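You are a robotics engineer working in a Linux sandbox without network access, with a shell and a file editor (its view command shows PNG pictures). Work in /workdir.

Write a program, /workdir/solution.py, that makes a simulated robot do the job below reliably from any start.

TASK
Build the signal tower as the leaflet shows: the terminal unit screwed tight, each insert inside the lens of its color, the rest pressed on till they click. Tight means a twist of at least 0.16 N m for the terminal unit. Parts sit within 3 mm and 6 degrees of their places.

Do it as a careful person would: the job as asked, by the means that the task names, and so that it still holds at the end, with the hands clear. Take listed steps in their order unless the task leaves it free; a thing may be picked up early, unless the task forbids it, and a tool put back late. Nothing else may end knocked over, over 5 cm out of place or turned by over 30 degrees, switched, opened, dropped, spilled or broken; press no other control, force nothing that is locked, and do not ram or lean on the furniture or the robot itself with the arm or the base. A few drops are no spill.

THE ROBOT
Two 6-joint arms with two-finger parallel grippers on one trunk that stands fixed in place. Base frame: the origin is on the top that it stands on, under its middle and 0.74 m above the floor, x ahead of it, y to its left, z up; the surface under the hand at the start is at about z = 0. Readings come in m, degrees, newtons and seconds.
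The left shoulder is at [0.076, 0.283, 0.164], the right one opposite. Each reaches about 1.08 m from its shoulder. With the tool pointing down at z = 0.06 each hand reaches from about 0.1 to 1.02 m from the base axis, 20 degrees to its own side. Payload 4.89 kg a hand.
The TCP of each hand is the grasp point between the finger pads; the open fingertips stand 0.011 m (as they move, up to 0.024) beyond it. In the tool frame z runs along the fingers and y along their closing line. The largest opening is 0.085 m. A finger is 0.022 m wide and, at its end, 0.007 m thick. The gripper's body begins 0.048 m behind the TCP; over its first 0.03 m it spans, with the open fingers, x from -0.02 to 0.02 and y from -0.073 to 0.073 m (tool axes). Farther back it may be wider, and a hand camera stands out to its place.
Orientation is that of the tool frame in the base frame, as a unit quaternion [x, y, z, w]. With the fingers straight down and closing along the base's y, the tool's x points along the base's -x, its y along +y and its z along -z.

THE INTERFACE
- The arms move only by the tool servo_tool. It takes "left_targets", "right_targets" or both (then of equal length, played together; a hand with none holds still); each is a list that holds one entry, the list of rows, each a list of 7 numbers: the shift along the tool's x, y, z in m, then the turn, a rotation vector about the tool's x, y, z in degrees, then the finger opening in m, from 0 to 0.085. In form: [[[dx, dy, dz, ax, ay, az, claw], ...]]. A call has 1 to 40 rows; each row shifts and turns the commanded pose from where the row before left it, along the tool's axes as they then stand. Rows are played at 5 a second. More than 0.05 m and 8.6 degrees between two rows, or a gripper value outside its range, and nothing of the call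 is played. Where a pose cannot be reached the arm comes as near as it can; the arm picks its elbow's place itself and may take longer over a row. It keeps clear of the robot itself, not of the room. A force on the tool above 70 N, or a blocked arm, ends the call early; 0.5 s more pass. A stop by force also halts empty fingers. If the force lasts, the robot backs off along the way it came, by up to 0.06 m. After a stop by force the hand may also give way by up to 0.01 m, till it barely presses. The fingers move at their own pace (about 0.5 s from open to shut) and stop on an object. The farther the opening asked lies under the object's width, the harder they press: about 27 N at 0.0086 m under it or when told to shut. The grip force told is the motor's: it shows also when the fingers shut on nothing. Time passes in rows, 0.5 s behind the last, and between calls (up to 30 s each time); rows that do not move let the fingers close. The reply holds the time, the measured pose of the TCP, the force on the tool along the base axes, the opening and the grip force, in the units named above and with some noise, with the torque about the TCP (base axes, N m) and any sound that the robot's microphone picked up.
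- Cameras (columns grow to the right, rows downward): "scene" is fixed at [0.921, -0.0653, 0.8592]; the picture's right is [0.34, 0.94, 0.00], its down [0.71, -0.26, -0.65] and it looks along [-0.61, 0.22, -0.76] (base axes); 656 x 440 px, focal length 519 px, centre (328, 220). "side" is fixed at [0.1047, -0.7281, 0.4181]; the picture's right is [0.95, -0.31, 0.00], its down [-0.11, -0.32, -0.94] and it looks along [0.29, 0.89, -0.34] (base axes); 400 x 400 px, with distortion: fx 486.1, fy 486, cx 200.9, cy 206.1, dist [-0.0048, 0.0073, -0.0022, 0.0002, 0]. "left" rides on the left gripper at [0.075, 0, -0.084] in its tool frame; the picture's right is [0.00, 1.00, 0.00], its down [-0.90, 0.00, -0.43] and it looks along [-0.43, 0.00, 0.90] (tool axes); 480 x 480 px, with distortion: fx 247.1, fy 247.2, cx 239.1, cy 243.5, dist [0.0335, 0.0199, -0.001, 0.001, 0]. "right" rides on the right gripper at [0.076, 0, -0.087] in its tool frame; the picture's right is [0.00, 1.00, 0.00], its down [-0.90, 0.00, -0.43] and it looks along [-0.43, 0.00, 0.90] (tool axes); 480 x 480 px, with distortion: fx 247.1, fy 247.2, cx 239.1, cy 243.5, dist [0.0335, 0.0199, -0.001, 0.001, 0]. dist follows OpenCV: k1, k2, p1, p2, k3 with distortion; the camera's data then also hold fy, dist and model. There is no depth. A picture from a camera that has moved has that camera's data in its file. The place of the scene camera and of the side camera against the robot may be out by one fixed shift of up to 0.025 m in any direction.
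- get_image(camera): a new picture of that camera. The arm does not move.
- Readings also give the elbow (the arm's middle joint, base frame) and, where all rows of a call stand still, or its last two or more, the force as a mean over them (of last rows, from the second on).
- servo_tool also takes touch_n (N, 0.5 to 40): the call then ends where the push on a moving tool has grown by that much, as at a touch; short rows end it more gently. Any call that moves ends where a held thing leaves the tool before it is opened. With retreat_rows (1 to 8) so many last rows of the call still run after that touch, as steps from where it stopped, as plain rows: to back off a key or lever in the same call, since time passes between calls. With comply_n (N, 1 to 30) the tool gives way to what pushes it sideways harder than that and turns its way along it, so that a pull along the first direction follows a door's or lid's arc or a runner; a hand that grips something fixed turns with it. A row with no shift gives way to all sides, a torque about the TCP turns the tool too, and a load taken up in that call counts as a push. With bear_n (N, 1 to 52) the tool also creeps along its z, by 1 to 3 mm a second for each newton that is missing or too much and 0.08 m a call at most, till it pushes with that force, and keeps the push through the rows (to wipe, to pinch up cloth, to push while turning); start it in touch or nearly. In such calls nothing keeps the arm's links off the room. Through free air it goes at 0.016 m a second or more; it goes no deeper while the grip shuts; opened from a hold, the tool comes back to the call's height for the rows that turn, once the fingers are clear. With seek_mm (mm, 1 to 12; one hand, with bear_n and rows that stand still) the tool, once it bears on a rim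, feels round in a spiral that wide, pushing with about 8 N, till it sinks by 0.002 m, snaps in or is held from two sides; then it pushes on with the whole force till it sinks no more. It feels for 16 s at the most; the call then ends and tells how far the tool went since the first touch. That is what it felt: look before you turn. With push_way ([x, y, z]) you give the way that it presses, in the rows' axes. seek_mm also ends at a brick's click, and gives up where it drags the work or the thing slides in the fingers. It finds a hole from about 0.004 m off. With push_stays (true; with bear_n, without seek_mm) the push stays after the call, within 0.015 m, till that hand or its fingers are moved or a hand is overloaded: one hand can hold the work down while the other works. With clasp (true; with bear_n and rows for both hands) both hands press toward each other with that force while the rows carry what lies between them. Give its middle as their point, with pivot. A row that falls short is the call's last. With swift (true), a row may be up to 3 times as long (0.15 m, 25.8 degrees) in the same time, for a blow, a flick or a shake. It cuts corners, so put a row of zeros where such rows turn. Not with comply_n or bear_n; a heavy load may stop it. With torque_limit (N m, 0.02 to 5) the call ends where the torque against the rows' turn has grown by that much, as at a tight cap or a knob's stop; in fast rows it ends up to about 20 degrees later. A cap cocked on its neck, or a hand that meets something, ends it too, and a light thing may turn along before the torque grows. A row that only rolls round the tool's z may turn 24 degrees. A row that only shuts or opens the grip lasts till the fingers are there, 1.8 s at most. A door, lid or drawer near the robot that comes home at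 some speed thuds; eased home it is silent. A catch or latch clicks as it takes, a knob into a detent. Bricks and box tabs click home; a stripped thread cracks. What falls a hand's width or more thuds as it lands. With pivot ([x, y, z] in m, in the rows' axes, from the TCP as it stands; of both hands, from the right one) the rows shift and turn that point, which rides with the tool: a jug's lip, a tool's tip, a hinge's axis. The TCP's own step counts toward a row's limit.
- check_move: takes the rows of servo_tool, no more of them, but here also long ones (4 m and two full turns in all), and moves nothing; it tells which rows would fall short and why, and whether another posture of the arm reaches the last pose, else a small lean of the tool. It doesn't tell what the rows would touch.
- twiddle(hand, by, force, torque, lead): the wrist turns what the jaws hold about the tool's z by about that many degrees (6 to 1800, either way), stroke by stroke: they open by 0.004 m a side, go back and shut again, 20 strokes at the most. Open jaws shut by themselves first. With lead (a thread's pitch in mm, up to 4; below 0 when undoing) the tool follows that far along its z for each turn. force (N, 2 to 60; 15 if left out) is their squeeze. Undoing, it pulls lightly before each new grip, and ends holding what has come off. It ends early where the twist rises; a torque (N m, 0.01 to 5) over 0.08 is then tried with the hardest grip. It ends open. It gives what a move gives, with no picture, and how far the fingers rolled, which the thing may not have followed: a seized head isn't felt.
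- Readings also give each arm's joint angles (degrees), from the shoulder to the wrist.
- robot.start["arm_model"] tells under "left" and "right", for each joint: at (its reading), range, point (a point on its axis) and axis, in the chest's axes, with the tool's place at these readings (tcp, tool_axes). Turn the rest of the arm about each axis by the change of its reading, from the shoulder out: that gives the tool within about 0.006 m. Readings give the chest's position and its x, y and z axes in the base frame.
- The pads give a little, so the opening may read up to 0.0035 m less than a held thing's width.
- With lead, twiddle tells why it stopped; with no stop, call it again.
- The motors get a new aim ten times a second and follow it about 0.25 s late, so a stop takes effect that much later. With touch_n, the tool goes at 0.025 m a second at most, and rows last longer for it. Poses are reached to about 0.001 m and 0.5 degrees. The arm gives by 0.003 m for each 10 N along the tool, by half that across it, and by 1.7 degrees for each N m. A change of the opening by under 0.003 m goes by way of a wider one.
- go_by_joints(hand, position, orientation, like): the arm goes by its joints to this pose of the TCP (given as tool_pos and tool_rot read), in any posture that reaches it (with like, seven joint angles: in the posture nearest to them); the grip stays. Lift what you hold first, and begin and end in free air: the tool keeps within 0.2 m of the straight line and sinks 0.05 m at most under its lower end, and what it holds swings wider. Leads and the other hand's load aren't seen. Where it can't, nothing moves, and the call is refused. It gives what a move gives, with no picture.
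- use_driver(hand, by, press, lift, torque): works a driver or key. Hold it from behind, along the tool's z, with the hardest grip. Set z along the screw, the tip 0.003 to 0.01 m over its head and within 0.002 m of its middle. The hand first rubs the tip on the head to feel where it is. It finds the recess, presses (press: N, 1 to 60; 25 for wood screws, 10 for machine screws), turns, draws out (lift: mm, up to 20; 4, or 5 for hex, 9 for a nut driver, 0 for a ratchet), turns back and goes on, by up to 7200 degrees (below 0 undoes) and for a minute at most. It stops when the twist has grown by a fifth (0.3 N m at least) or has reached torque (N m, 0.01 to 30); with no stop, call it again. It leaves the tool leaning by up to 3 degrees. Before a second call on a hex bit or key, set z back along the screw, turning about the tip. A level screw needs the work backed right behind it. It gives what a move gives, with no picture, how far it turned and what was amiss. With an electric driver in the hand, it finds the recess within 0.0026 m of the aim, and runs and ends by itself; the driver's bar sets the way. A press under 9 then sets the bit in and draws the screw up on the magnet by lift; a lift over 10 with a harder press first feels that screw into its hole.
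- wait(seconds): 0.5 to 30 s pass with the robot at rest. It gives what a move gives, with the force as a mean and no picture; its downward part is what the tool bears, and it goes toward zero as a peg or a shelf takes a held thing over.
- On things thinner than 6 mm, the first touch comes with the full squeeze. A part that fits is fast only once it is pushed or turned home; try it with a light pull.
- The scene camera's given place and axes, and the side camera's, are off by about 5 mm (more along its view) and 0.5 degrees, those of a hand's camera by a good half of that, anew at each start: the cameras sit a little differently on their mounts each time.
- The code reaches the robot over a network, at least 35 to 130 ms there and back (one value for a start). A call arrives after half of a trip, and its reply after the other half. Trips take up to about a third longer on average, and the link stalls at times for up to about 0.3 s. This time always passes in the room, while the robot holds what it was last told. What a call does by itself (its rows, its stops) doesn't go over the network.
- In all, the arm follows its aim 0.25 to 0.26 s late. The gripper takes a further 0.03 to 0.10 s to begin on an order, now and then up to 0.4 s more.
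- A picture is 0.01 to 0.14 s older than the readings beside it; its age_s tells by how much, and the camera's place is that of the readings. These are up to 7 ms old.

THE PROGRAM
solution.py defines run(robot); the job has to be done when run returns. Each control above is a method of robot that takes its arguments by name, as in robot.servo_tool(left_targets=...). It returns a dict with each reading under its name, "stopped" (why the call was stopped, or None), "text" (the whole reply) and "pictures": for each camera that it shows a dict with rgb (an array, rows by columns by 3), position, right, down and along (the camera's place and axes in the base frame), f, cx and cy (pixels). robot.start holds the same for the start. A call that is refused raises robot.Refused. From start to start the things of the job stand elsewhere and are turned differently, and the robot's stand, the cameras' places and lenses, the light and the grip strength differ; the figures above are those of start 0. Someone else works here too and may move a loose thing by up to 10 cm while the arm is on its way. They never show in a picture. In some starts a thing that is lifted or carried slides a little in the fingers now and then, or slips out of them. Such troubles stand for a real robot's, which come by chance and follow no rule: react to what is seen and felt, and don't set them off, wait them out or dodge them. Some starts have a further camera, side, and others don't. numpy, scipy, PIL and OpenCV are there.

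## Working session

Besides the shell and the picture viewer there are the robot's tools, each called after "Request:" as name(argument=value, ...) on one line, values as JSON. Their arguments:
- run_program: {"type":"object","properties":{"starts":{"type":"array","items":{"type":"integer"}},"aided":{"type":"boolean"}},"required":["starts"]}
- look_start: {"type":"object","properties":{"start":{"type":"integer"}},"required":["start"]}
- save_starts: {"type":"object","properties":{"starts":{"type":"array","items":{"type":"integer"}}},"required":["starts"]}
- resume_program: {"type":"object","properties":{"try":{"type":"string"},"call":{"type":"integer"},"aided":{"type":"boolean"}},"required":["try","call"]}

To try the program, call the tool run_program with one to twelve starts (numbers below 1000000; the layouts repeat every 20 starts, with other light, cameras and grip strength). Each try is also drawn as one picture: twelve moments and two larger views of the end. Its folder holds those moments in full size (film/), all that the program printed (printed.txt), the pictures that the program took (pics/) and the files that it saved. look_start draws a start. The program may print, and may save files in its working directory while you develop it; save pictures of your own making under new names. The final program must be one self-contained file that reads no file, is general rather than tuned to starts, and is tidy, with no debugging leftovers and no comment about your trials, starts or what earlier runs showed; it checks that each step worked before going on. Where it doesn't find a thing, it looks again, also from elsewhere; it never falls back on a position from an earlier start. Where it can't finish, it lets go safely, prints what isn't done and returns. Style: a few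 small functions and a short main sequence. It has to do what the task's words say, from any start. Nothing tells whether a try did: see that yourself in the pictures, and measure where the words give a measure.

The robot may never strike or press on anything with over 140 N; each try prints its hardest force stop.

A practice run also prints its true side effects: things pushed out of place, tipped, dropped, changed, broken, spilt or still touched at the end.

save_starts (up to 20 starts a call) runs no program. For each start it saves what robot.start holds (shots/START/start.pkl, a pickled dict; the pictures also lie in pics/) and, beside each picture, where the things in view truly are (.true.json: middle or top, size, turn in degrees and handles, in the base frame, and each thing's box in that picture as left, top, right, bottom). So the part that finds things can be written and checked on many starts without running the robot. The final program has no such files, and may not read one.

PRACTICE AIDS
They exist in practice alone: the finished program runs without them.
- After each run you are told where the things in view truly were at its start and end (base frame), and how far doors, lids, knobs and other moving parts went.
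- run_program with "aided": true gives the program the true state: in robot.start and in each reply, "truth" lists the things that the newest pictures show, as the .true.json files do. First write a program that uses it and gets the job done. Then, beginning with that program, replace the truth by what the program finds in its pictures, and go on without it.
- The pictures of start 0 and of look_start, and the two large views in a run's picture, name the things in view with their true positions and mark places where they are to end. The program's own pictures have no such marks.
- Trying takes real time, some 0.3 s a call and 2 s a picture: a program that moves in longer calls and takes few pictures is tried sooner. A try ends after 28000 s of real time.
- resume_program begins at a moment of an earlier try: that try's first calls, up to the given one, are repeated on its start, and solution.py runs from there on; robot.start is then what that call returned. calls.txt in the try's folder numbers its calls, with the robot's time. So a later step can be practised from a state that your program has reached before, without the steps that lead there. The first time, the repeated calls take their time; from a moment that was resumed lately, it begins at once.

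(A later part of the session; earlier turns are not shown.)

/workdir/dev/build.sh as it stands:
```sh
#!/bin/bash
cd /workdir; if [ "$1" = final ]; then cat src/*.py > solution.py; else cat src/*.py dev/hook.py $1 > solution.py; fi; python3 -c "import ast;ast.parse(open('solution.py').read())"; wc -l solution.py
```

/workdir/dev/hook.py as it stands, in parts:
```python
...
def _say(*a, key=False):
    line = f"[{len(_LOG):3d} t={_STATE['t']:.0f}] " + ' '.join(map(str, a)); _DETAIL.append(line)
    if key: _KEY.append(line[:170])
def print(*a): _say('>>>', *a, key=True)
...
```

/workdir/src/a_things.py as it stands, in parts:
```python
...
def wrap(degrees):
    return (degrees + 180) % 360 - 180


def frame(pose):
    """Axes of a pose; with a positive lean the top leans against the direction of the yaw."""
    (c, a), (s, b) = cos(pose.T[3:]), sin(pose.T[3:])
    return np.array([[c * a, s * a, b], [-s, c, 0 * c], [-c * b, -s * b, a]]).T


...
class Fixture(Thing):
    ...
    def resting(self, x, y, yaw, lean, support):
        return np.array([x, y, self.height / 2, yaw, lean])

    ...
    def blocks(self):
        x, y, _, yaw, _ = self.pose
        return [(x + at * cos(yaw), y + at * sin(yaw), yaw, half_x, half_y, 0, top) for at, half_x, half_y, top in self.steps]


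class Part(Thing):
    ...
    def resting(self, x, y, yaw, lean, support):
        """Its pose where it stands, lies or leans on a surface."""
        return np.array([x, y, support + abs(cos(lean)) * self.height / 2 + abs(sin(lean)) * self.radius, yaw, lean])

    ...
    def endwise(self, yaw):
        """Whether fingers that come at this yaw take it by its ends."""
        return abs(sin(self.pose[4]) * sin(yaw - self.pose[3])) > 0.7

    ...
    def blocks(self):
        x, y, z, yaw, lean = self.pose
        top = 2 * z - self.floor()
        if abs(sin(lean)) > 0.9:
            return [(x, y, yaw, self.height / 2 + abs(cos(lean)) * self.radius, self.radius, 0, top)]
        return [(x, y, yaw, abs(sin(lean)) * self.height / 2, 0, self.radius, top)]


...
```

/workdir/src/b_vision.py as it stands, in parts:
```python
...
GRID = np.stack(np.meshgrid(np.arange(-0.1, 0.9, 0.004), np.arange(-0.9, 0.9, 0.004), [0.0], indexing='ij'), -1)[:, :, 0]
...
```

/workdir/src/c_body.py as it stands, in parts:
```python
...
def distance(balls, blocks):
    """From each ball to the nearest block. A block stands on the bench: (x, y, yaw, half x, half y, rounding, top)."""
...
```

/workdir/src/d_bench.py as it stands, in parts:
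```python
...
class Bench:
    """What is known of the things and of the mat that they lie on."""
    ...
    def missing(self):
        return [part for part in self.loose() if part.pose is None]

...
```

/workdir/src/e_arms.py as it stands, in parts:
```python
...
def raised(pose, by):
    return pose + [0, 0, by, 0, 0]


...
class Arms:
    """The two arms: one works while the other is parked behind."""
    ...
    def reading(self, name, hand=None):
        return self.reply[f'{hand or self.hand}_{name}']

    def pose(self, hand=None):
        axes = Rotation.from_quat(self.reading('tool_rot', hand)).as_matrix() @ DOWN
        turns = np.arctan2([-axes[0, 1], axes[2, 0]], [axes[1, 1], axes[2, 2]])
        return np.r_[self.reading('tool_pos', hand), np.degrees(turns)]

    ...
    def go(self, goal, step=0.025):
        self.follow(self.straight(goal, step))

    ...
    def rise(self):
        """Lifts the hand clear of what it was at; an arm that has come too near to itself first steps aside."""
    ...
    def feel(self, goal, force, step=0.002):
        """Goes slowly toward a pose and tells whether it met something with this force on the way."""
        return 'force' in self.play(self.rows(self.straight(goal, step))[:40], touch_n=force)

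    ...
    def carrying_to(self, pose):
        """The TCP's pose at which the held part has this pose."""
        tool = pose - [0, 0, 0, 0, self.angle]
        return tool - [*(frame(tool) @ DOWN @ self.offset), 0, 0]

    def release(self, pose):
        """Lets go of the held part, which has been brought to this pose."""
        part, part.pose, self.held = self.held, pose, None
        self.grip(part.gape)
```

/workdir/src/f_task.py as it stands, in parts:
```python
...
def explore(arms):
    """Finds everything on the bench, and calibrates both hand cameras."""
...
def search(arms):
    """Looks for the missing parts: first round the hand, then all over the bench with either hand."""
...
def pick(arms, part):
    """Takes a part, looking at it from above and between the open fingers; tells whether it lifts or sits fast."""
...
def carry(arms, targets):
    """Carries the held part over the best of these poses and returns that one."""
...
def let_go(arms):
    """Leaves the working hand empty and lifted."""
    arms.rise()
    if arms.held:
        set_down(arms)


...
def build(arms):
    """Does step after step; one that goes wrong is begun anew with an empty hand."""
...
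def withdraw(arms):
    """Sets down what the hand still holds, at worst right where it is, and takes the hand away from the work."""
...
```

```bash
cd /workdir; cat src/f_task.py; cat dev/hook.py
```

```text
# ---------------------------------------------------------------- looking round

HOME = (0.36, 0.3, 0.4, 0, 0)
SURVEY = [(0.36, 0.3, 0.42, 0, 12), (0.34, -0.02, 0.42, 0, 12), (0.25, -0.22, 0.38, -90, 0), (0.25, 0.05, 0.38, -90, 0)]
RING = np.array([(-150, 0, 0.24), (-90, 20, 0.25), (-30, 0, 0.22), (30, 25, 0.26), (90, 0, 0.22), (150, 15, 0.25)])
CAMERA, SIGHT = np.array([0.075, 0, -0.084]), np.array([-0.43, 0, 0.9])


def looking_at(spot, yaw, lean, distance):
    pose = np.array([0, 0, 0, yaw, lean])
    return pose + [*(spot - frame(pose) @ DOWN @ (CAMERA + distance * SIGHT)), 0, 0]


def look_from(arms, poses):
    """The views from those of these poses that the working arm can get to."""
    arms.opening = OPEN
    clear = clearance(arms.hand, np.array(poses), arms.load(), arms.blocks(arms.hand)) > 0.01
    return [arms.look() for pose in itertools.compress(poses, clear) if arms.travel(pose)]


def look_round(arms, spot, sights):
    """Views of a spot from several sides; sights: (yaw against the arm's heading, lean, distance)."""
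    facing = heading(arms.hand, spot)
    return look_from(arms, [looking_at(spot, facing + yaw, lean, distance) for yaw, lean, distance in sights])


def survey(arms):
    return look_from(arms, [mirrored(arms.hand, *pose) for pose in SURVEY])


def screw_sightings(plate, view):
    """The screws of the base plate that a view shows: their places on the plate and their pixels."""
    screw = Thing('screw', turned((0, 5.4, DARK), (1.4, 4.5, DARK)))
    pose = fit(plate, plate.pose, [view], plate.freedom(plate.pose))
    for place in SCREWS / 1000:
        guess = level(pose, 0) + [*(frame(pose) @ place), 0, 0]
        seen = fit_finely(screw, guess, [view], np.multiply(SLIDE, 0.5))
        if view.shows(screw, seen) and quality(screw, seen, [view]) > 0.2 and abs(seen - guess).max() < 0.005:
            yield view, place, view.project(seen[:3])


def calibrate(arms, views):
    """Finds how the working hand's camera sits on its mount, and with it the very middle of the base plate."""
    plate = arms.bench.plate
    for sights in (RING, RING + [30, 0, 0.02]):
        views = views + look_round(arms, level(plate.pose, 0.02)[:3], sights)
        sightings = [sighting for view in views if view.shows(plate, plate.pose) for sighting in screw_sightings(plate, view)]
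        if len(sightings) >= 12:
            break
    else:
        raise Trouble('the screws of the base plate are not seen well enough')

    def misses(x):
        for view in views:
            view.remount(x[:6])
        axes = frame(np.array([0, 0, 0, x[8], 0]))
        return np.r_[np.ravel([view.project(axes @ place + [*x[6:8], 0]) - pixel for view, place, pixel in sightings]), 30 * x[:6]]

    best = optimize.least_squares(misses, np.r_[np.zeros(6), plate.pose[[0, 1, 3]]], loss='soft_l1', f_scale=0.3, x_scale='jac')
    misses(best.x)
    arms.mounts[arms.hand], plate.pose[[0, 1, 3]] = best.x[:6], best.x[6:]
    return views


def explore(arms):
    """Finds everything on the bench, and calibrates both hand cameras."""
    bench, views = arms.bench, {hand: [] for hand in OTHER}
    for arms.hand in OTHER:
        arms.go(level(arms.pose(), HOME[2]))
        if not arms.travel(mirrored(arms.hand, *HOME)):
            raise Trouble(f'the {arms.hand} arm finds no way back from where it starts')
    for hand in OTHER:
        arms.use(hand)
        views[hand] = survey(arms)
        seen = views['left'] + views['right']
        bench.measure_mat(seen)
        if bench.find([bench.leaflet], seen, 0.14) and bench.find([bench.plate], seen, 0.07):
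            break
    else:
        raise Trouble('the base plate and the leaflet are not both in sight')
    for hand in (arms.hand, OTHER[arms.hand]):
        arms.use(hand)
        views[hand] = calibrate(arms, views[hand] or survey(arms))
    bench.find([bench.stand], views['left'] + views['right'], 0.035)
    bench.find(bench.parts, views['left'] + views['right'])


def search(arms):
    """Looks for the missing parts: first round the hand, then all over the bench with either hand."""
    bench, views, spot = arms.bench, [], level(arms.pose(), 0)[:3]
    for stage in range(4):
        if stage == 2:
            arms.use(OTHER[arms.hand])
        views += survey(arms) if stage in (1, 2) else look_round(arms, spot, [(-100, 0, 0.42), (0, 0, 0.42), (100, 0, 0.42)])
        if views and bench.update(views):
            bench.check_insert(views)
            if bench.find(bench.missing(), views):
                return
    raise Trouble('not found: ' + ', '.join(part.name for part in bench.missing()))


# ---------------------------------------------------------------- taking and setting down

STEEP, STEEPER = 50, 62  # how far a hand may lean on the bench and on the tower


def grasp_pose(part, yaw, lean):
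    """The TCP's pose at which the pads take a part deeply, yet keep off its foot and off the bench."""
    pose = np.array([0, 0, 0, yaw, lean], float)
    axis, fingers = frame(part.pose)[:, 2], -frame(pose)[:, 2]
    across = fingers - (fingers @ axis) * axis
    depth = 0 if part.endwise(yaw) else part.height / 2 - part.low - 0.011 * np.linalg.norm(across)
    tips = part.pose[:3] + np.sign(fingers @ axis - 1e-3) * depth * axis + 0.007 * across
    tips[2] = max(tips[2], part.floor() + 0.003 + 0.011 * abs(sin(lean)))
    return pose + [*(tips - fingertip(part.width(yaw)) * fingers), 0, 0]


def column_gaps(hand, poses, part, blocks):
    """The clearance of the way straight down to each of these poses, with the fingers open for a part."""
    return clearance(hand, np.concatenate(column(poses, 4)), hand_balls(part.gape), blocks).reshape(4, -1).min(0)


def grasps(arms, part, extra=()):
    """The clear grasps of a part as (cost, hand, pose), the best first."""
    if abs(sin(part.pose[4])) < 0.1:
        attitudes = itertools.product(range(0, 360, 15), range(-45, 46, 15))
    else:
        attitudes = [*itertools.product(part.pose[3] + [0, 180], np.arange(-60, 46, 7.5)),
                     *itertools.product(part.pose[3] + [90, 270], (-15, 0, 15))]
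    poses = np.array([grasp_pose(part, yaw, lean) for yaw, lean in attitudes])
    angles = np.array([abs(wrap(lean_toward(part.pose, pose[3]) - pose[4])) for pose in poses])
    regrasps = np.digitize(angles, [STEEPER - 1, 90 + STEEP - 1])
    repeats = sum(ramp(np.hypot(*wrap(poses - miss).T[3:]), 60, 0) for miss in part.misses)
    awkward = np.where(part.endwise(poses[:, 3]), 16, angles / 30 + regrasps * (5 - poses[:, 4] / 90)) + abs(poses[:, 4]) / 30
    found = []
    for hand in OTHER:
        gaps = column_gaps(hand, poses, part, arms.blocks(hand, [part]) + list(extra))
        twist = abs(wrap(poses[:, 3] - heading(hand, part.pose[:3])))
        costs = 3 * ramp(gaps, 0.025, 0) ** 2 + awkward + repeats + twist / 300 + 0.6 * (hand != arms.hand)
        found += [(cost, hand, pose) for cost, gap, pose in zip(costs, gaps, poses) if gap > 0.003]
    return sorted(found, key=lambda grasp: grasp[0])


def hover_over(arms, part, options):
    """Brings an open hand over a part and returns the one of these grasps that it is lined up for."""
    for hand in dict.fromkeys(hand for _, hand, _ in options):
        arms.use(hand)
        for pose in [pose for _, taker, pose in options if taker == hand][:30]:
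            if arms.hover(pose):
                return pose
    raise Trouble(f'no hand gets at the {part.name}')


def pick(arms, part):
    """Takes a part, looking at it from above and between the open fingers; tells whether it lifts or sits fast."""
    bench, grasp, was = arms.bench, hover_over(arms, part, grasps(arms, part)), part.pose
    part.misses.append(grasp)
    view = arms.look()
    part.pose = seen = bench.confirm(part, [view], tips=range(0, 360, 90 if was[4] % 180 else 180))
    bench.update([view])
    if seen is None or part.pose is not seen or abs(wrap(seen - was)[3:]).max() > 12:
        raise Trouble(f'the {part.name} is not as it was')
    grasp = grasp_pose(part, grasp[3] + (part.pose - was)[3], grasp[4])
    arms.grip(part.gape)
    arms.go(raised(grasp, 0.06 - part.low))
    arms.feel(grasp, 5, step=0.005)
    if arms.pose()[2] > grasp[2] + 0.004:
        raise Trouble(f'the fingers do not get down beside the {part.name}')
    arms.go(grasp)
    if bench.confirm(part, [arms.look()]) is None:
        raise Trouble(f'the {part.name} is not between the fingers')
    arms.grip(0.0)
    if abs(arms.reading('width') - part.width(grasp[3])) > 0.005:
        arms.grip(part.gape)
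        raise Trouble(f'the fingers missed the {part.name}')
    arms.take(part)
    if arms.feel(raised(arms.pose(), 0.012), 15) and np.linalg.norm((part.pose - bench.seat(part))[:2]) < 0.01:
        arms.release(None)
    arms.rise()
    part.misses.clear()
    return arms.held is part


def carry(arms, targets):
    """Carries the held part over the best of these poses and returns that one."""
    poses = np.array([arms.carrying_to(target) for target in targets])
    gaps = column_gaps(arms.hand, raised(poses, 0.008), arms.held, arms.blocks(arms.hand))
    turn = abs(wrap(poses[:, 3] - heading(arms.hand, poses[:, :3])) - wrap(arms.pose()[3] - heading(arms.hand, arms.pose()[:3])))
    costs = 3 * ramp(gaps, 0.04, 0) ** 2 + turn / 200 + np.linalg.norm((poses - arms.pose())[:, :2], axis=1)
    for k in [k for k in np.argsort(costs) if gaps[k] > 0.003][:30]:
        if arms.hover(poses[k]):
            return targets[k]
    raise Trouble(f'no way is clear for the {arms.held.name}')


def set_down(arms, tip=False):
    """Sets the held part on a free spot that is easy to get at, as near to upright as the hand can lean.

    With tip, one that is upside down and too flat to lie is set on its rim, from where it tips onto its foot.
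    """
    part, bench, blocks = arms.held, arms.bench, arms.blocks(arms.hand)
    lean = 90 * np.sign(arms.angle) * np.ceil((abs(arms.angle) - STEEP) / 90)
    if tip and part.height < part.radius and lean == 90:
        lean = arms.angle - 78
    spots = GRID[50:175:6, 125:325:6].reshape(-1, 3)
    room = distance(np.c_[spots, 0 * spots[:, 0]], blocks + [(*bench.plate.pose[:2], 0, 0, 0, 0.09, 0.25)])
    costs = np.linalg.norm(spots - arms.pose()[:3], axis=1) / 6 - np.minimum(room, 0.1) + (room < 0.06)
    targets = np.array([part.resting(*spots[k, :2], yaw, lean, 0) for k in np.argsort(costs)[:60] for yaw in range(0, 360, 30)])
    gaps = column_gaps(arms.hand, raised(np.c_[targets[:, :4], np.clip(targets[:, 4], -45, 45)], 0.01), part, blocks)
    target = carry(arms, targets[gaps >= min(0.012, gaps.max() - 0.005)])
    arms.go(raised(arms.carrying_to(target), 0.04))
    arms.feel(raised(arms.carrying_to(target), -0.008), 3)
    arms.release(None if lean % 90 or arms.endwise else target)
    arms.rise()


def let_go(arms):
    """Leaves the working hand empty and lifted."""
    arms.rise()
    if arms.held:
        set_down(arms)


def in_the_way(arms, part):
    """A loose part that keeps the hand from this one or from the tower, or that the tower is going to hide."""
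    seat = arms.bench.seat(part)
    tower = [(*seat[:2], 0, 0, 0, 0.027, seat[2] + part.height / 2)]
    for other in arms.bench.loose()[1:]:
        at_part = np.linalg.norm((other.pose - part.pose)[:2]) < 0.1 and len(grasps(arms, part)) < 4
        at_tower = np.linalg.norm((other.pose - seat)[:2]) < 0.05 + other.radius
        options = len(grasps(arms, other))
        if options and (at_part or at_tower or len(grasps(arms, other, tower)) < min(8, options / 2)):
            return other
    return None


# ---------------------------------------------------------------- building

def put_on(arms, part):
    """Fetches a part and lays it on the tower; the fingers leave it before a catch takes, which they could undo.

    A lens is let go just over the spigot: rubbing on that, it would shake the loose insert.
    """
    for _ in range(4):
        if not pick(arms, part):
            return
        if abs(arms.angle) <= STEEPER:
            break
        set_down(arms, tip=True)
        if part.pose is None:
            search(arms)
    else:
        raise Trouble(f'the {part.name} does not come upright')
    rest = raised(arms.bench.seat(part), part.entry)
    pose = arms.carrying_to(carry(arms, [rest + [0, 0, 0, yaw, 0] for yaw in range(0, 360, 15)]))
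    arms.go(raised(pose, 0.045))
    arms.sounds = ''
    if not arms.feel(raised(pose, 0.022), 3):
        arms.feel(raised(pose, 0.0055 if 'lens' in part.name else -0.008), 3 if part.clicks else 7, step=0.001)
    sank = not part.clicks and arms.pose()[2] > pose[2] + 0.002 and arms.seek(7)
    if not sank and arms.pose()[2] > pose[2] + (0.009 if part.rise else 0.003):
        raise Trouble(f'the {part.name} does not go into its place')
    arms.release(rest)


def screw_tight(arms, part):
    """Turns the terminal unit down its thread till it is tight."""
    part.pose = raised(arms.bench.seat(part), part.entry)
    grasp = grasp_pose(part, arms.pose()[3], 0)
    arms.go(grasp)
    for _ in range(5):
        if 'torque asked' in arms.note(arms.robot.twiddle(hand=arms.hand, by=540, force=15, torque=0.25, lead=2.0)):
            arms.grip(part.gape)
            arms.go(grasp)
            return
    raise Trouble(f'the {part.name} does not get tight')


def press_top(arms, part):
    """Presses on a part with shut fingers and returns by how much its top stands too high."""
    seat = arms.bench.seat(part)
    top = np.array([*seat[:2], seat[2] + part.height / 2 + fingertip(0), arms.pose()[3], 0])
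    arms.go(level(arms.pose(), top[2] + 0.03))
    arms.opening = 0.0
    arms.line_up(raised(top, 0.018))
    arms.feel(raised(top, -0.012), 20 if part.clicks else 7)
    over = arms.pose()[2] - top[2]
    part.pose = raised(seat, over)
    arms.go(raised(top, 0.02))
    arms.opening = OPEN
    arms.rise()
    return over


def straighten(arms, part):
    """Looks whether the tower leans; if so, centres its top part between the fingers and tells that it did."""
    off = (fit_finely(part, part.pose, [arms.look()], SLIDE) - part.pose)[:3]
    if np.linalg.norm(off) < 0.0015:
        return False
    across = [grasp for grasp in grasps(arms, part) if abs(frame(grasp[2])[:, 1] @ off) > 0.98 * np.linalg.norm(off)]
    arms.line_up(hover_over(arms, part, across))
    arms.grip(2 * part.radius - 0.002)
    arms.grip(part.gape)
    return True


def press_home(arms, part):
    """Presses a part home and makes sure that it stands straight, at its height, and that its catch has clicked."""
    over = press_top(arms, part)
    for _ in range(3):
        if not (part.clicks and over > -0.002 and straighten(arms, part)):
            break
        over = press_top(arms, part)
    if abs(over) > 0.002 or (part.clicks and not arms.clicked()):
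        part.pose = None
        raise Trouble(f'the {part.name} is not home')
    part.pose = arms.bench.seat(part)


def next_step(arms):
    """Fits the next part of the leaflet, or moves one that is in its way."""
    bench = arms.bench
    if bench.missing():
        search(arms)
    part = bench.loose()[0]
    other = in_the_way(arms, part)
    if other:
        if pick(arms, other):
            set_down(arms)
        return
    put_on(arms, part)
    if not bench.built:
        screw_tight(arms, part)
    press_home(arms, part)
    bench.built.append(part)


def build(arms):
    """Does step after step; one that goes wrong is begun anew with an empty hand."""
    bench, tries, troubled = arms.bench, collections.Counter(), False
    while bench.loose():
        tries[len(bench.built)] += 1
        if tries[len(bench.built)] > 15:
            raise Trouble(f'the {bench.loose()[0].name} could not be fitted')
        try:
            if troubled:
                let_go(arms)
            next_step(arms)
            troubled = False
        except (Trouble, arms.robot.Refused) as trouble:
            print(f'{trouble}; trying again')
            troubled = True


def withdraw(arms):
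    """Sets down what the hand still holds, at worst right where it is, and takes the hand away from the work."""
    for right_here in (False, False, True):
        try:
            if right_here and arms.held:
                arms.feel(level(arms.pose(), 0.02), 3, step=0.015)
                arms.release(None)
            let_go(arms)
            arms.opening = OPEN
            arms.travel(mirrored(arms.hand, *HOME))
            return
        except (Trouble, arms.robot.Refused) as trouble:
            print(trouble)


def run(robot):
    bench = Bench()
    arms = Arms(robot, bench)
    try:
        explore(arms)
        build(arms)
        print('The signal tower is built.')
    except (Trouble, robot.Refused) as trouble:
        print(f'Stopped: {trouble}. Not fitted: {", ".join(part.name for part in bench.loose())}.')
    withdraw(arms)


# ======== development hook ========
import pickle as _pickle, time as _time, traceback as _tb, os as _os, builtins as _bi
_LOG = []; _STATE = dict(truth=None, t=0.0); _KEY = []; _DETAIL = []
_NAME = {'insert': 'led insert', 'lens': 'lens module', 'unit': 'terminal unit', 'buzzer': 'buzzer', 'cap': 'top cap', 'leaflet': 'leaflet', 'stand': 'lamp stand'}
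def _say(*a, key=False):
    line = f"[{len(_LOG):3d} t={_STATE['t']:.0f}] " + ' '.join(map(str, a)); _DETAIL.append(line)
    if key: _KEY.append(line[:170])
def print(*a): _say('>>>', *a, key=True)
def _err(thing, pose=None):
    pose = thing.pose if pose is None else pose
    if pose is None: return 'None'
    ts = [t for t in _STATE['truth'] or [] if t['name'] == _NAME.get(thing.name.split()[-1])]
    txt = f"{np.round(pose[:3]*1000,1).tolist()}" + (f" yaw {pose[3]:.0f} lean {pose[4]:.1f}" if abs(pose[4]) > 0.5 else '')
    if not ts: return txt
    t = min(ts, key=lambda t: np.linalg.norm(t['centre'] - pose[:3]))
    return txt + f" err {np.round((pose[:3]-t['centre'])*1000,1).tolist()}" + (f" true tilt {t['tilt']}" if t['tilt'] else '')
class _Spy:
    def __init__(s, robot): s._r, s.start, s.Refused = robot, robot.start, robot.Refused
    def __getattr__(s, name):
        def call(**kw):
            r = getattr(s._r, name)(**kw)
            _LOG.append((name, kw, r))
            if r.get('truth'): _STATE['truth'] = r['truth']
            if r.get('t') is not None: _STATE['t'] = r['t']
            extra = [l for l in r['text'].split('\n') if name not in ('get_image', 'check_move') and not l.startswith(('t:', 'left_', 'right_', 'chest', 'left joints', 'right joints', 'truth', 'head pan', 'stops so far'))]
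            extra = [e.replace('the force on the tool changed by as much as was asked', 'TOUCH').split('; the commanded')[0] for e in extra]
            if name == 'check_move' and 'every row' not in r['text']: _say('CHECK', r['text'][:230])
            h = kw.get('hand') or ('left' if 'left_targets' in kw else 'right')
            if extra or (name == 'servo_tool' and len(kw) > 1):
                _say(name, {k: v for k, v in kw.items() if 'targets' not in k and k != 'push_way'}, np.round(np.array(r[h+'_tool_pos'])*1000, 1).tolist(), 'F', r[h+'_ft_force'], 'w', r[h+'_width'], [e[:150] for e in extra])
                if r.get('heard') not in (None, 'snap'): _say('heard', r['heard'], key=True)
            _track(name, kw, r, h)
            return r
        return call
_TR = dict(rel=None, loose={})
def _track(name, kw, r, h):
    arms = _STATE.get('arms')
    if not arms or not r.get('truth') or name in ('get_image', 'check_move'): return
    if arms.held:
        h = arms.hand; p = np.array(r[h+'_tool_pos']); R = Rotation.from_quat(r[h+'_tool_rot']).as_matrix()
        ts = [t for t in r['truth'] if t['name'] == _NAME[arms.held.name.split()[-1]]]
        if not ts: _say('    TRACK held part not in truth'); return
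        t = min(ts, key=lambda t: np.linalg.norm(t['centre'] - p))
        rel = np.r_[(t['centre'] - p) @ R * 1000, t['tilt'] - abs(np.degrees(np.arccos(np.clip(-R[2, 2], -1, 1))))]
        if _TR['rel'] is None: _TR['rel'] = rel
        if abs(rel - _TR['rel'])[:3].max() > 1.8 or abs(rel - _TR['rel'])[3] > 2.5:
            _say('    TRACK slide', arms.held.name, np.round(_TR['rel'], 1), '->', np.round(rel, 1), 'tcp', np.round(p*1000), kw.get('touch_n', '')); _TR['rel'] = rel
    else: _TR['rel'] = None
_init = Arms.__init__
def _init2(s, *a): _init(s, *a); _STATE['arms'] = s
Arms.__init__ = _init2
def _wrap(owner, name, after):
    f = owner[name] if isinstance(owner, dict) else getattr(owner, name)
    def g(*a, **k):
        before = after(a, None, True)
        r = f(*a, **k); after(a, (r, before), False); return r
    owner.__setitem__(name, g) if isinstance(owner, dict) else setattr(owner, name, g)
def _find(a, r, pre):
    if pre: return list(a[1]), _time.process_time()
    for t in r[1][0]: _say('  find', t.name, _err(t))
def _cal(a, r, pre):
    if not pre: m = a[0].mounts[a[0].hand]; _say('CAL', a[0].hand, len(r[0]), np.round(m[:3]*1000, 1), np.round(np.degrees(m[3:]), 2), np.round(a[0].bench.plate.pose*[1000, 1000, 1000, 1, 1], 2))
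def _fine(a, r, pre):
    if not pre and isinstance(a[0], Part):
        import sys; who = sys._getframe(6).f_code.co_name
        q, moved = quality(a[0], r[0], a[2]), r[0] - a[1]
        if who == 'pick' or q < 0.4 or np.linalg.norm(moved[:3]) > 0.005:
            _say('  fine', who, a[0].name, _err(a[0], r[0]), 'moved', np.round(moved*[1000, 1000, 1000, 1, 1], 1).tolist(), 'q %.2f' % q)
def _step(tag, key):
    def f(a, r, pre):
        if pre: _say(tag, *[x.name for x in a[1:] if isinstance(x, Thing)], a[0].held.name if a[0].held else '', a[0].hand, key=key)
        elif tag in ('hover',) : _say(' ', tag, '->', a[0].hand, np.round(r[0], 4))
    return f
_wrap(Bench, 'find', _find); _wrap(globals(), 'calibrate', _cal); _wrap(globals(), 'fit_finely', _fine)
for _n, _t, _k in (('put_on', '=== PUT ON', False), ('search', 'SEARCH', True), ('set_down', 'SETDOWN', True), ('hover_over', 'hover', False), ('press_top', 'top', False)):
    if _n in globals(): _wrap(globals(), _n, _step(_t, _k))
def _stack(arms, tag, key=False):
    axis = arms.bench.plate.pose[:2]
    ts = sorted((t for t in _STATE['truth'] or [] if np.hypot(*(t['centre'][:2] - axis)) < 0.02 and 'insert' not in t['name']), key=lambda t: t['centre'][2])
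    _say('STACK', tag, ' '.join('(%.1f,%.1f,%d|%d)' % (*((np.array(t['centre'])-[*axis,0])*1000)[:2], round(t['centre'][2]*1000), t['tilt']) for t in ts[-1:]), [t['tilt'] for t in ts], key=key)
_ff = fit_finely
def fit_finely(thing, pose, views, steps, **k):
    import sys
    r = _ff(thing, pose, views, steps, **k)
    if sys._getframe(1).f_code.co_name == 'straighten':
        _stack(_STATE['arms'], '%s seen %s q %.2f' % (thing.name, np.round((r - pose)[:2]*1000, 1), quality(thing, r, views)), key=np.hypot(*(r - pose)[:2]) > 0.0015)
    return r
_run = run
def run(robot):
    np.set_printoptions(suppress=True, linewidth=200)
    try: (globals().get('_experiment') or _run)(_Spy(robot))
    except Exception: _bi.print(_tb.format_exc()); raise
    finally:
        _say('cpu', round(_time.process_time(), 1), key=True)
        _bi.print('\n'.join(_KEY)); open('detail.txt', 'w').write('\n'.join(_DETAIL) + '\n')
        if not _os.environ.get('NOLOG'): _pickle.dump(dict(start=robot.start, log=_LOG), open('log.pkl', 'wb'))
```

```bash
cd /workdir; cat dev/exp7.py; echo ------; cat dev/exp8.py; echo ------; cat dev/exp6.py; echo; cat tmp/t4.py | head -60; (python3 tmp/t4.py $(cut -d' ' -f1-10 tmp/all20.txt) > tmp/t4a.txt 2>&1 &) ; python3 tmp/t4.py $(cut -d' ' -f11-20 tmp/all20.txt) > tmp/t4b.txt 2>&1; sleep 20; cat tmp/t4a.txt tmp/t4b.txt | cut -c1-200
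```

```text
_RNG = np.random.default_rng(int(_time.time()*1000) % 100000)
def _tip(arms, part):
    g = globals(); old = g['grasps']
    g['grasps'] = lambda a, p, extra=(): [x for x in old(a, p, extra) if x[2][4] == 45 and (not p.pose[4] or abs(wrap(x[2][3] - p.pose[3])) < 1)]
    try:
        pick(arms, part)
    finally: g['grasps'] = old
    lean = arms.angle - 45; bench = arms.bench
    spots = GRID[75:150:6, 150:300:6].reshape(-1, 3)
    room = distance(np.c_[spots, 0 * spots[:, 0]], arms.blocks(arms.hand) + [(*bench.plate.pose[:2], 0, 0, 0, 0.06, 0.25)])
    spots = spots[np.argsort(np.linalg.norm(spots - arms.pose()[:3], axis=1) / 3 - np.minimum(room, 0.06))[:12]]
    target = carry(arms, [part.resting(x, y, yaw, lean, 0) for x, y, _ in spots for yaw in range(0, 360, 30)])
    arms.go(raised(arms.carrying_to(target), 0.025)); arms.feel(raised(arms.carrying_to(target), -0.008), 3)
    arms.release(target); arms.rise()
def _experiment(robot):
    bench = Bench(); arms = Arms(robot, bench); explore(arms)
    P = bench.parts
    for part, n in ((P[0], _RNG.integers(1, 3)), (P[8], 1), (P[7], _RNG.integers(1, 3)), (P[_RNG.integers(1, 7)], 2)):
        for _ in range(n):
            try:
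                _tip(arms, part); _say('TIPPED', part.name, key=True)
            except Trouble as t:
                _say('tip failed', t, key=True); let_go(arms)
                if bench.missing(): search(arms)
    for part in P: part.pose = None
    _say('START', [(t['name'], t['tilt']) for t in _STATE['truth'] if t['tilt'] > 5], key=True)
    try:
        build(arms); print('built')
    except Trouble as t: print(t)
    withdraw(arms)
------

def _experiment(robot):
    bench = Bench(); arms = Arms(robot, bench); explore(arms)
    rng = np.random.default_rng(int(_time.time()*1000) % 100000)
    for n in range(10):
        side = np.sign(SHOULDERS[arms.hand][1])
        b = np.radians(rng.uniform(-60, 10)) * side
        z = rng.uniform(0.085, 0.14)
        start = np.array([*(SHOULDERS[arms.hand][:2] + 0.31 * np.array([np.cos(b), np.sin(b)])), z, rng.uniform(-180, 180), rng.choice([0, -15, -30, 15])])
        if clearance(arms.hand, start[None], arms.load(), arms.blocks(arms.hand))[0] < 0.01 or not arms.travel(start): continue
        goal = start - [0.19 * np.cos(b), 0.19 * np.sin(b), 0, 0, 0]
        try:
            arms.go(goal, step=0.02)
        except Trouble as t:
            _say('stuck', t, np.round(arms.pose(), 3), arms.reading('joint angles'), key=True)
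            for k in range(4):
                try:
                    arms.rise(); _say('free after', k + 1, key=True); break
                except Trouble as t: _say('   still', t, key=True)
    withdraw(arms)
------
_RNG = np.random.default_rng(int(_time.time()*1000) % 100000)
_follow = Arms.follow; _DROPS = collections.Counter()
def _follow2(s, poses):
    if s.held and len(poses) > 3 and _DROPS[s.held.name] < 1 and _RNG.random() < 0.27:
        k = int(_RNG.integers(1, min(len(poses), 36))); _DROPS[s.held.name] += 1
        rows = s.rows(poses[:k + 1]); rows[-1][6] = 2 * s.held.radius + 0.008
        rows += [[0]*6 + [rows[-1][6]], [0]*7]
        _say('DROP', s.held.name, np.round(poses[k][:3]*1000), 'tower', np.round(s.bench.plate.pose[:2]*1000), key=True)
        s.play(rows); s.play([[0]*7])
    _follow(s, poses)
Arms.follow = _follow2

import sys; sys.path.insert(0,'dev')
from mod import *; from logs import *
import time, os
NAME={'insert':'led insert','lens':'lens module','unit':'terminal unit','buzzer':'buzzer','cap':'top cap','leaflet':'leaflet','stand':'lamp stand'}
def mounts2(run,s):
    M={}; last=0; f=f'/workdir/runs/{run:03d}_start{s}/detail.txt'
    for l in open(f if os.path.exists(f) else f.replace('detail','printed')):
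        m=re.search(r'\[\s*(\d+) t.*CAL (\w+) \d+ \[(.*?)\] \[(.*?)\] \[(.*?)\]',l)
        if m: M[m[2]]=np.r_[np.array(m[3].split(),float)/1000,np.radians(np.array(m[4].split(),float))]; last=int(m[1]); pl=np.array(m[5].split(),float)/[1000,1000,1000,1,1]
    return M,last,pl
for a in sys.argv[1:]:
    run,s=map(int,a.split(':'))
    d,P=load(run,s); M,last,pl=mounts2(run,s); P=[e for e in P if e['k']<=last]
    T=[t for e in P for t in e['truth']]
    vs=[view_of(e,M[e['hand']]) for e in P]; v0=[view_of(e) for e in P[:4]]; b=Bench(); t0=time.time()
    b.measure_mat(v0); ok=b.find([b.leaflet],v0,0.14) and b.find([b.plate],v0,0.07); b.plate.pose=pl; b.find([b.stand],vs,0.035); b.find(b.parts,vs)
    out=[]
    for th in (*b.fixtures,*b.parts):
        n=NAME.get(th.name.split()[-1])
        if th.pose is None: out.append(th.name+' MISSING'); continue
        if n is None: continue
        t=min((t for t in T if t['name']==n),key=lambda t:np.linalg.norm(t['centre']-th.pose[:3]))
        e=np.round((th.pose[:3]-t['centre'])*1000).astype(int); q=quality(th,th.pose,vs)
        if abs(e).max()>(3 if th in b.parts else 10) or q<0.5 or th.pose[4]: out.append(f"{th.name} {e.tolist()} q{q:.2f}"+(f" LEAN {th.pose[3:].round()}" if th.pose[4] else ''))
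    print(a,ok,'%.0fs'%(time.time()-t0),'; '.join(out),flush=True)
19:0 True 30s 
22:1 True 28s amber insert [-2, 4, -1] q0.63
22:2 True 28s 
22:3 True 23s 
21:4 True 24s 
19:5 True 33s 
22:6 True 36s 
22:7 True 29s amber insert [0, 1, -1] q0.44
15:8 True 30s 
21:9 True 28s green insert [1, -1, 0] q0.75 LEAN [100.  90.]
19:10 True 28s 
22:11 True 32s 
21:12 True 31s 
22:13 True 24s 
19:14 True 24s 
19:15 True 29s 
22:16 True 36s 
21:17 True 28s 
20:18 True 29s 
19:19 True 29s 
```

```bash
cd /workdir; cp -r src tmp/src_v6; cat > dev/exp12.py <<'EOF'
_RNG = np.random.default_rng(int(_time.time()*1000) % 100000)
def _tip(arms, part):
    g = globals(); old = g['grasps']
    g['grasps'] = lambda a, p, extra=(): [x for x in old(a, p, extra) if x[2][4] == 45 and (not p.pose[4] or abs(wrap(x[2][3] - p.pose[3])) < 1)]
    try:
        pick(arms, part)
    finally: g['grasps'] = old
    lean = arms.angle - 45; bench = arms.bench
    spots = GRID[75:150:6, 150:300:6].reshape(-1, 3)
    room = distance(np.c_[spots, 0 * spots[:, 0]], arms.blocks(arms.hand) + [(*bench.plate.pose[:2], 0, 0, 0, 0.06, 0.25)])
    spots = spots[np.argsort(np.linalg.norm(spots - arms.pose()[:3], axis=1) / 3 - np.minimum(room, 0.06))[:12]]
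    target = carry(arms, [part.resting(x, y, yaw, lean, 0) for x, y, _ in spots for yaw in range(0, 360, 30)])
    arms.go(raised(arms.carrying_to(target), 0.025)); arms.feel(raised(arms.carrying_to(target), -0.008), 3)
    arms.release(target); arms.rise()
def _to_leaflet(arms, part):
    g = globals(); old = g['grasps']
    g['grasps'] = lambda a, p, extra=(): [x for x in old(a, p, extra) if p.endwise(x[2][3])]
    try:
        pick(arms, part)
    finally: g['grasps'] = old
    _say('ENDWISE', part.name, arms.reading('width'), np.round(arms.offset*1000), key=True)
    L = arms.bench.leaflet.pose; T = []
    for gap in (0.003, 0.008, 0.015):
        for u in np.linspace(-0.18, 0.18, 13):
            x, y, _ = L[:3] + frame(L) @ [-0.096 - part.radius - gap, u, 0]
            room = distance(np.array([x, y, 0, 0]), arms.bench.blocks(but=[part, arms.bench.leaflet]))
            if room > 0.05: T += [part.resting(x, y, L[3] + k, 90, 0) for k in (0, 180)]
    target = carry(arms, T)
    arms.go(raised(arms.carrying_to(target), 0.04)); arms.feel(raised(arms.carrying_to(target), -0.008), 3)
    arms.release(None); arms.rise(); _say('AT LEAFLET', part.name, np.round(target, 3), key=True)
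def _experiment(robot):
    bench = Bench(); arms = Arms(robot, bench); explore(arms)
    P = bench.parts
    for part in [P[k] for k in _RNG.permutation([_RNG.choice([2, 4, 6]), _RNG.choice([1, 3, 5]), _RNG.choice([0, 7])])]:
        for _ in range(3):
            try:
                if bench.missing(): search(arms)
                if not part.pose[4]: _tip(arms, part); _say('TIPPED', part.name, key=True)
                _to_leaflet(arms, part); break
            except Trouble as t:
                _say('tip failed', t, key=True); let_go(arms)
    for part in P: part.pose = None
    _say('START', [(t['name'], t['tilt']) for t in _STATE['truth'] if t['tilt'] > 5], key=True)
    try:
        build(arms); print('built')
    except Trouble as t: print(t)
    withdraw(arms)
EOF
dev/build.sh dev/exp12.py
```

```text
1273 solution.py
```

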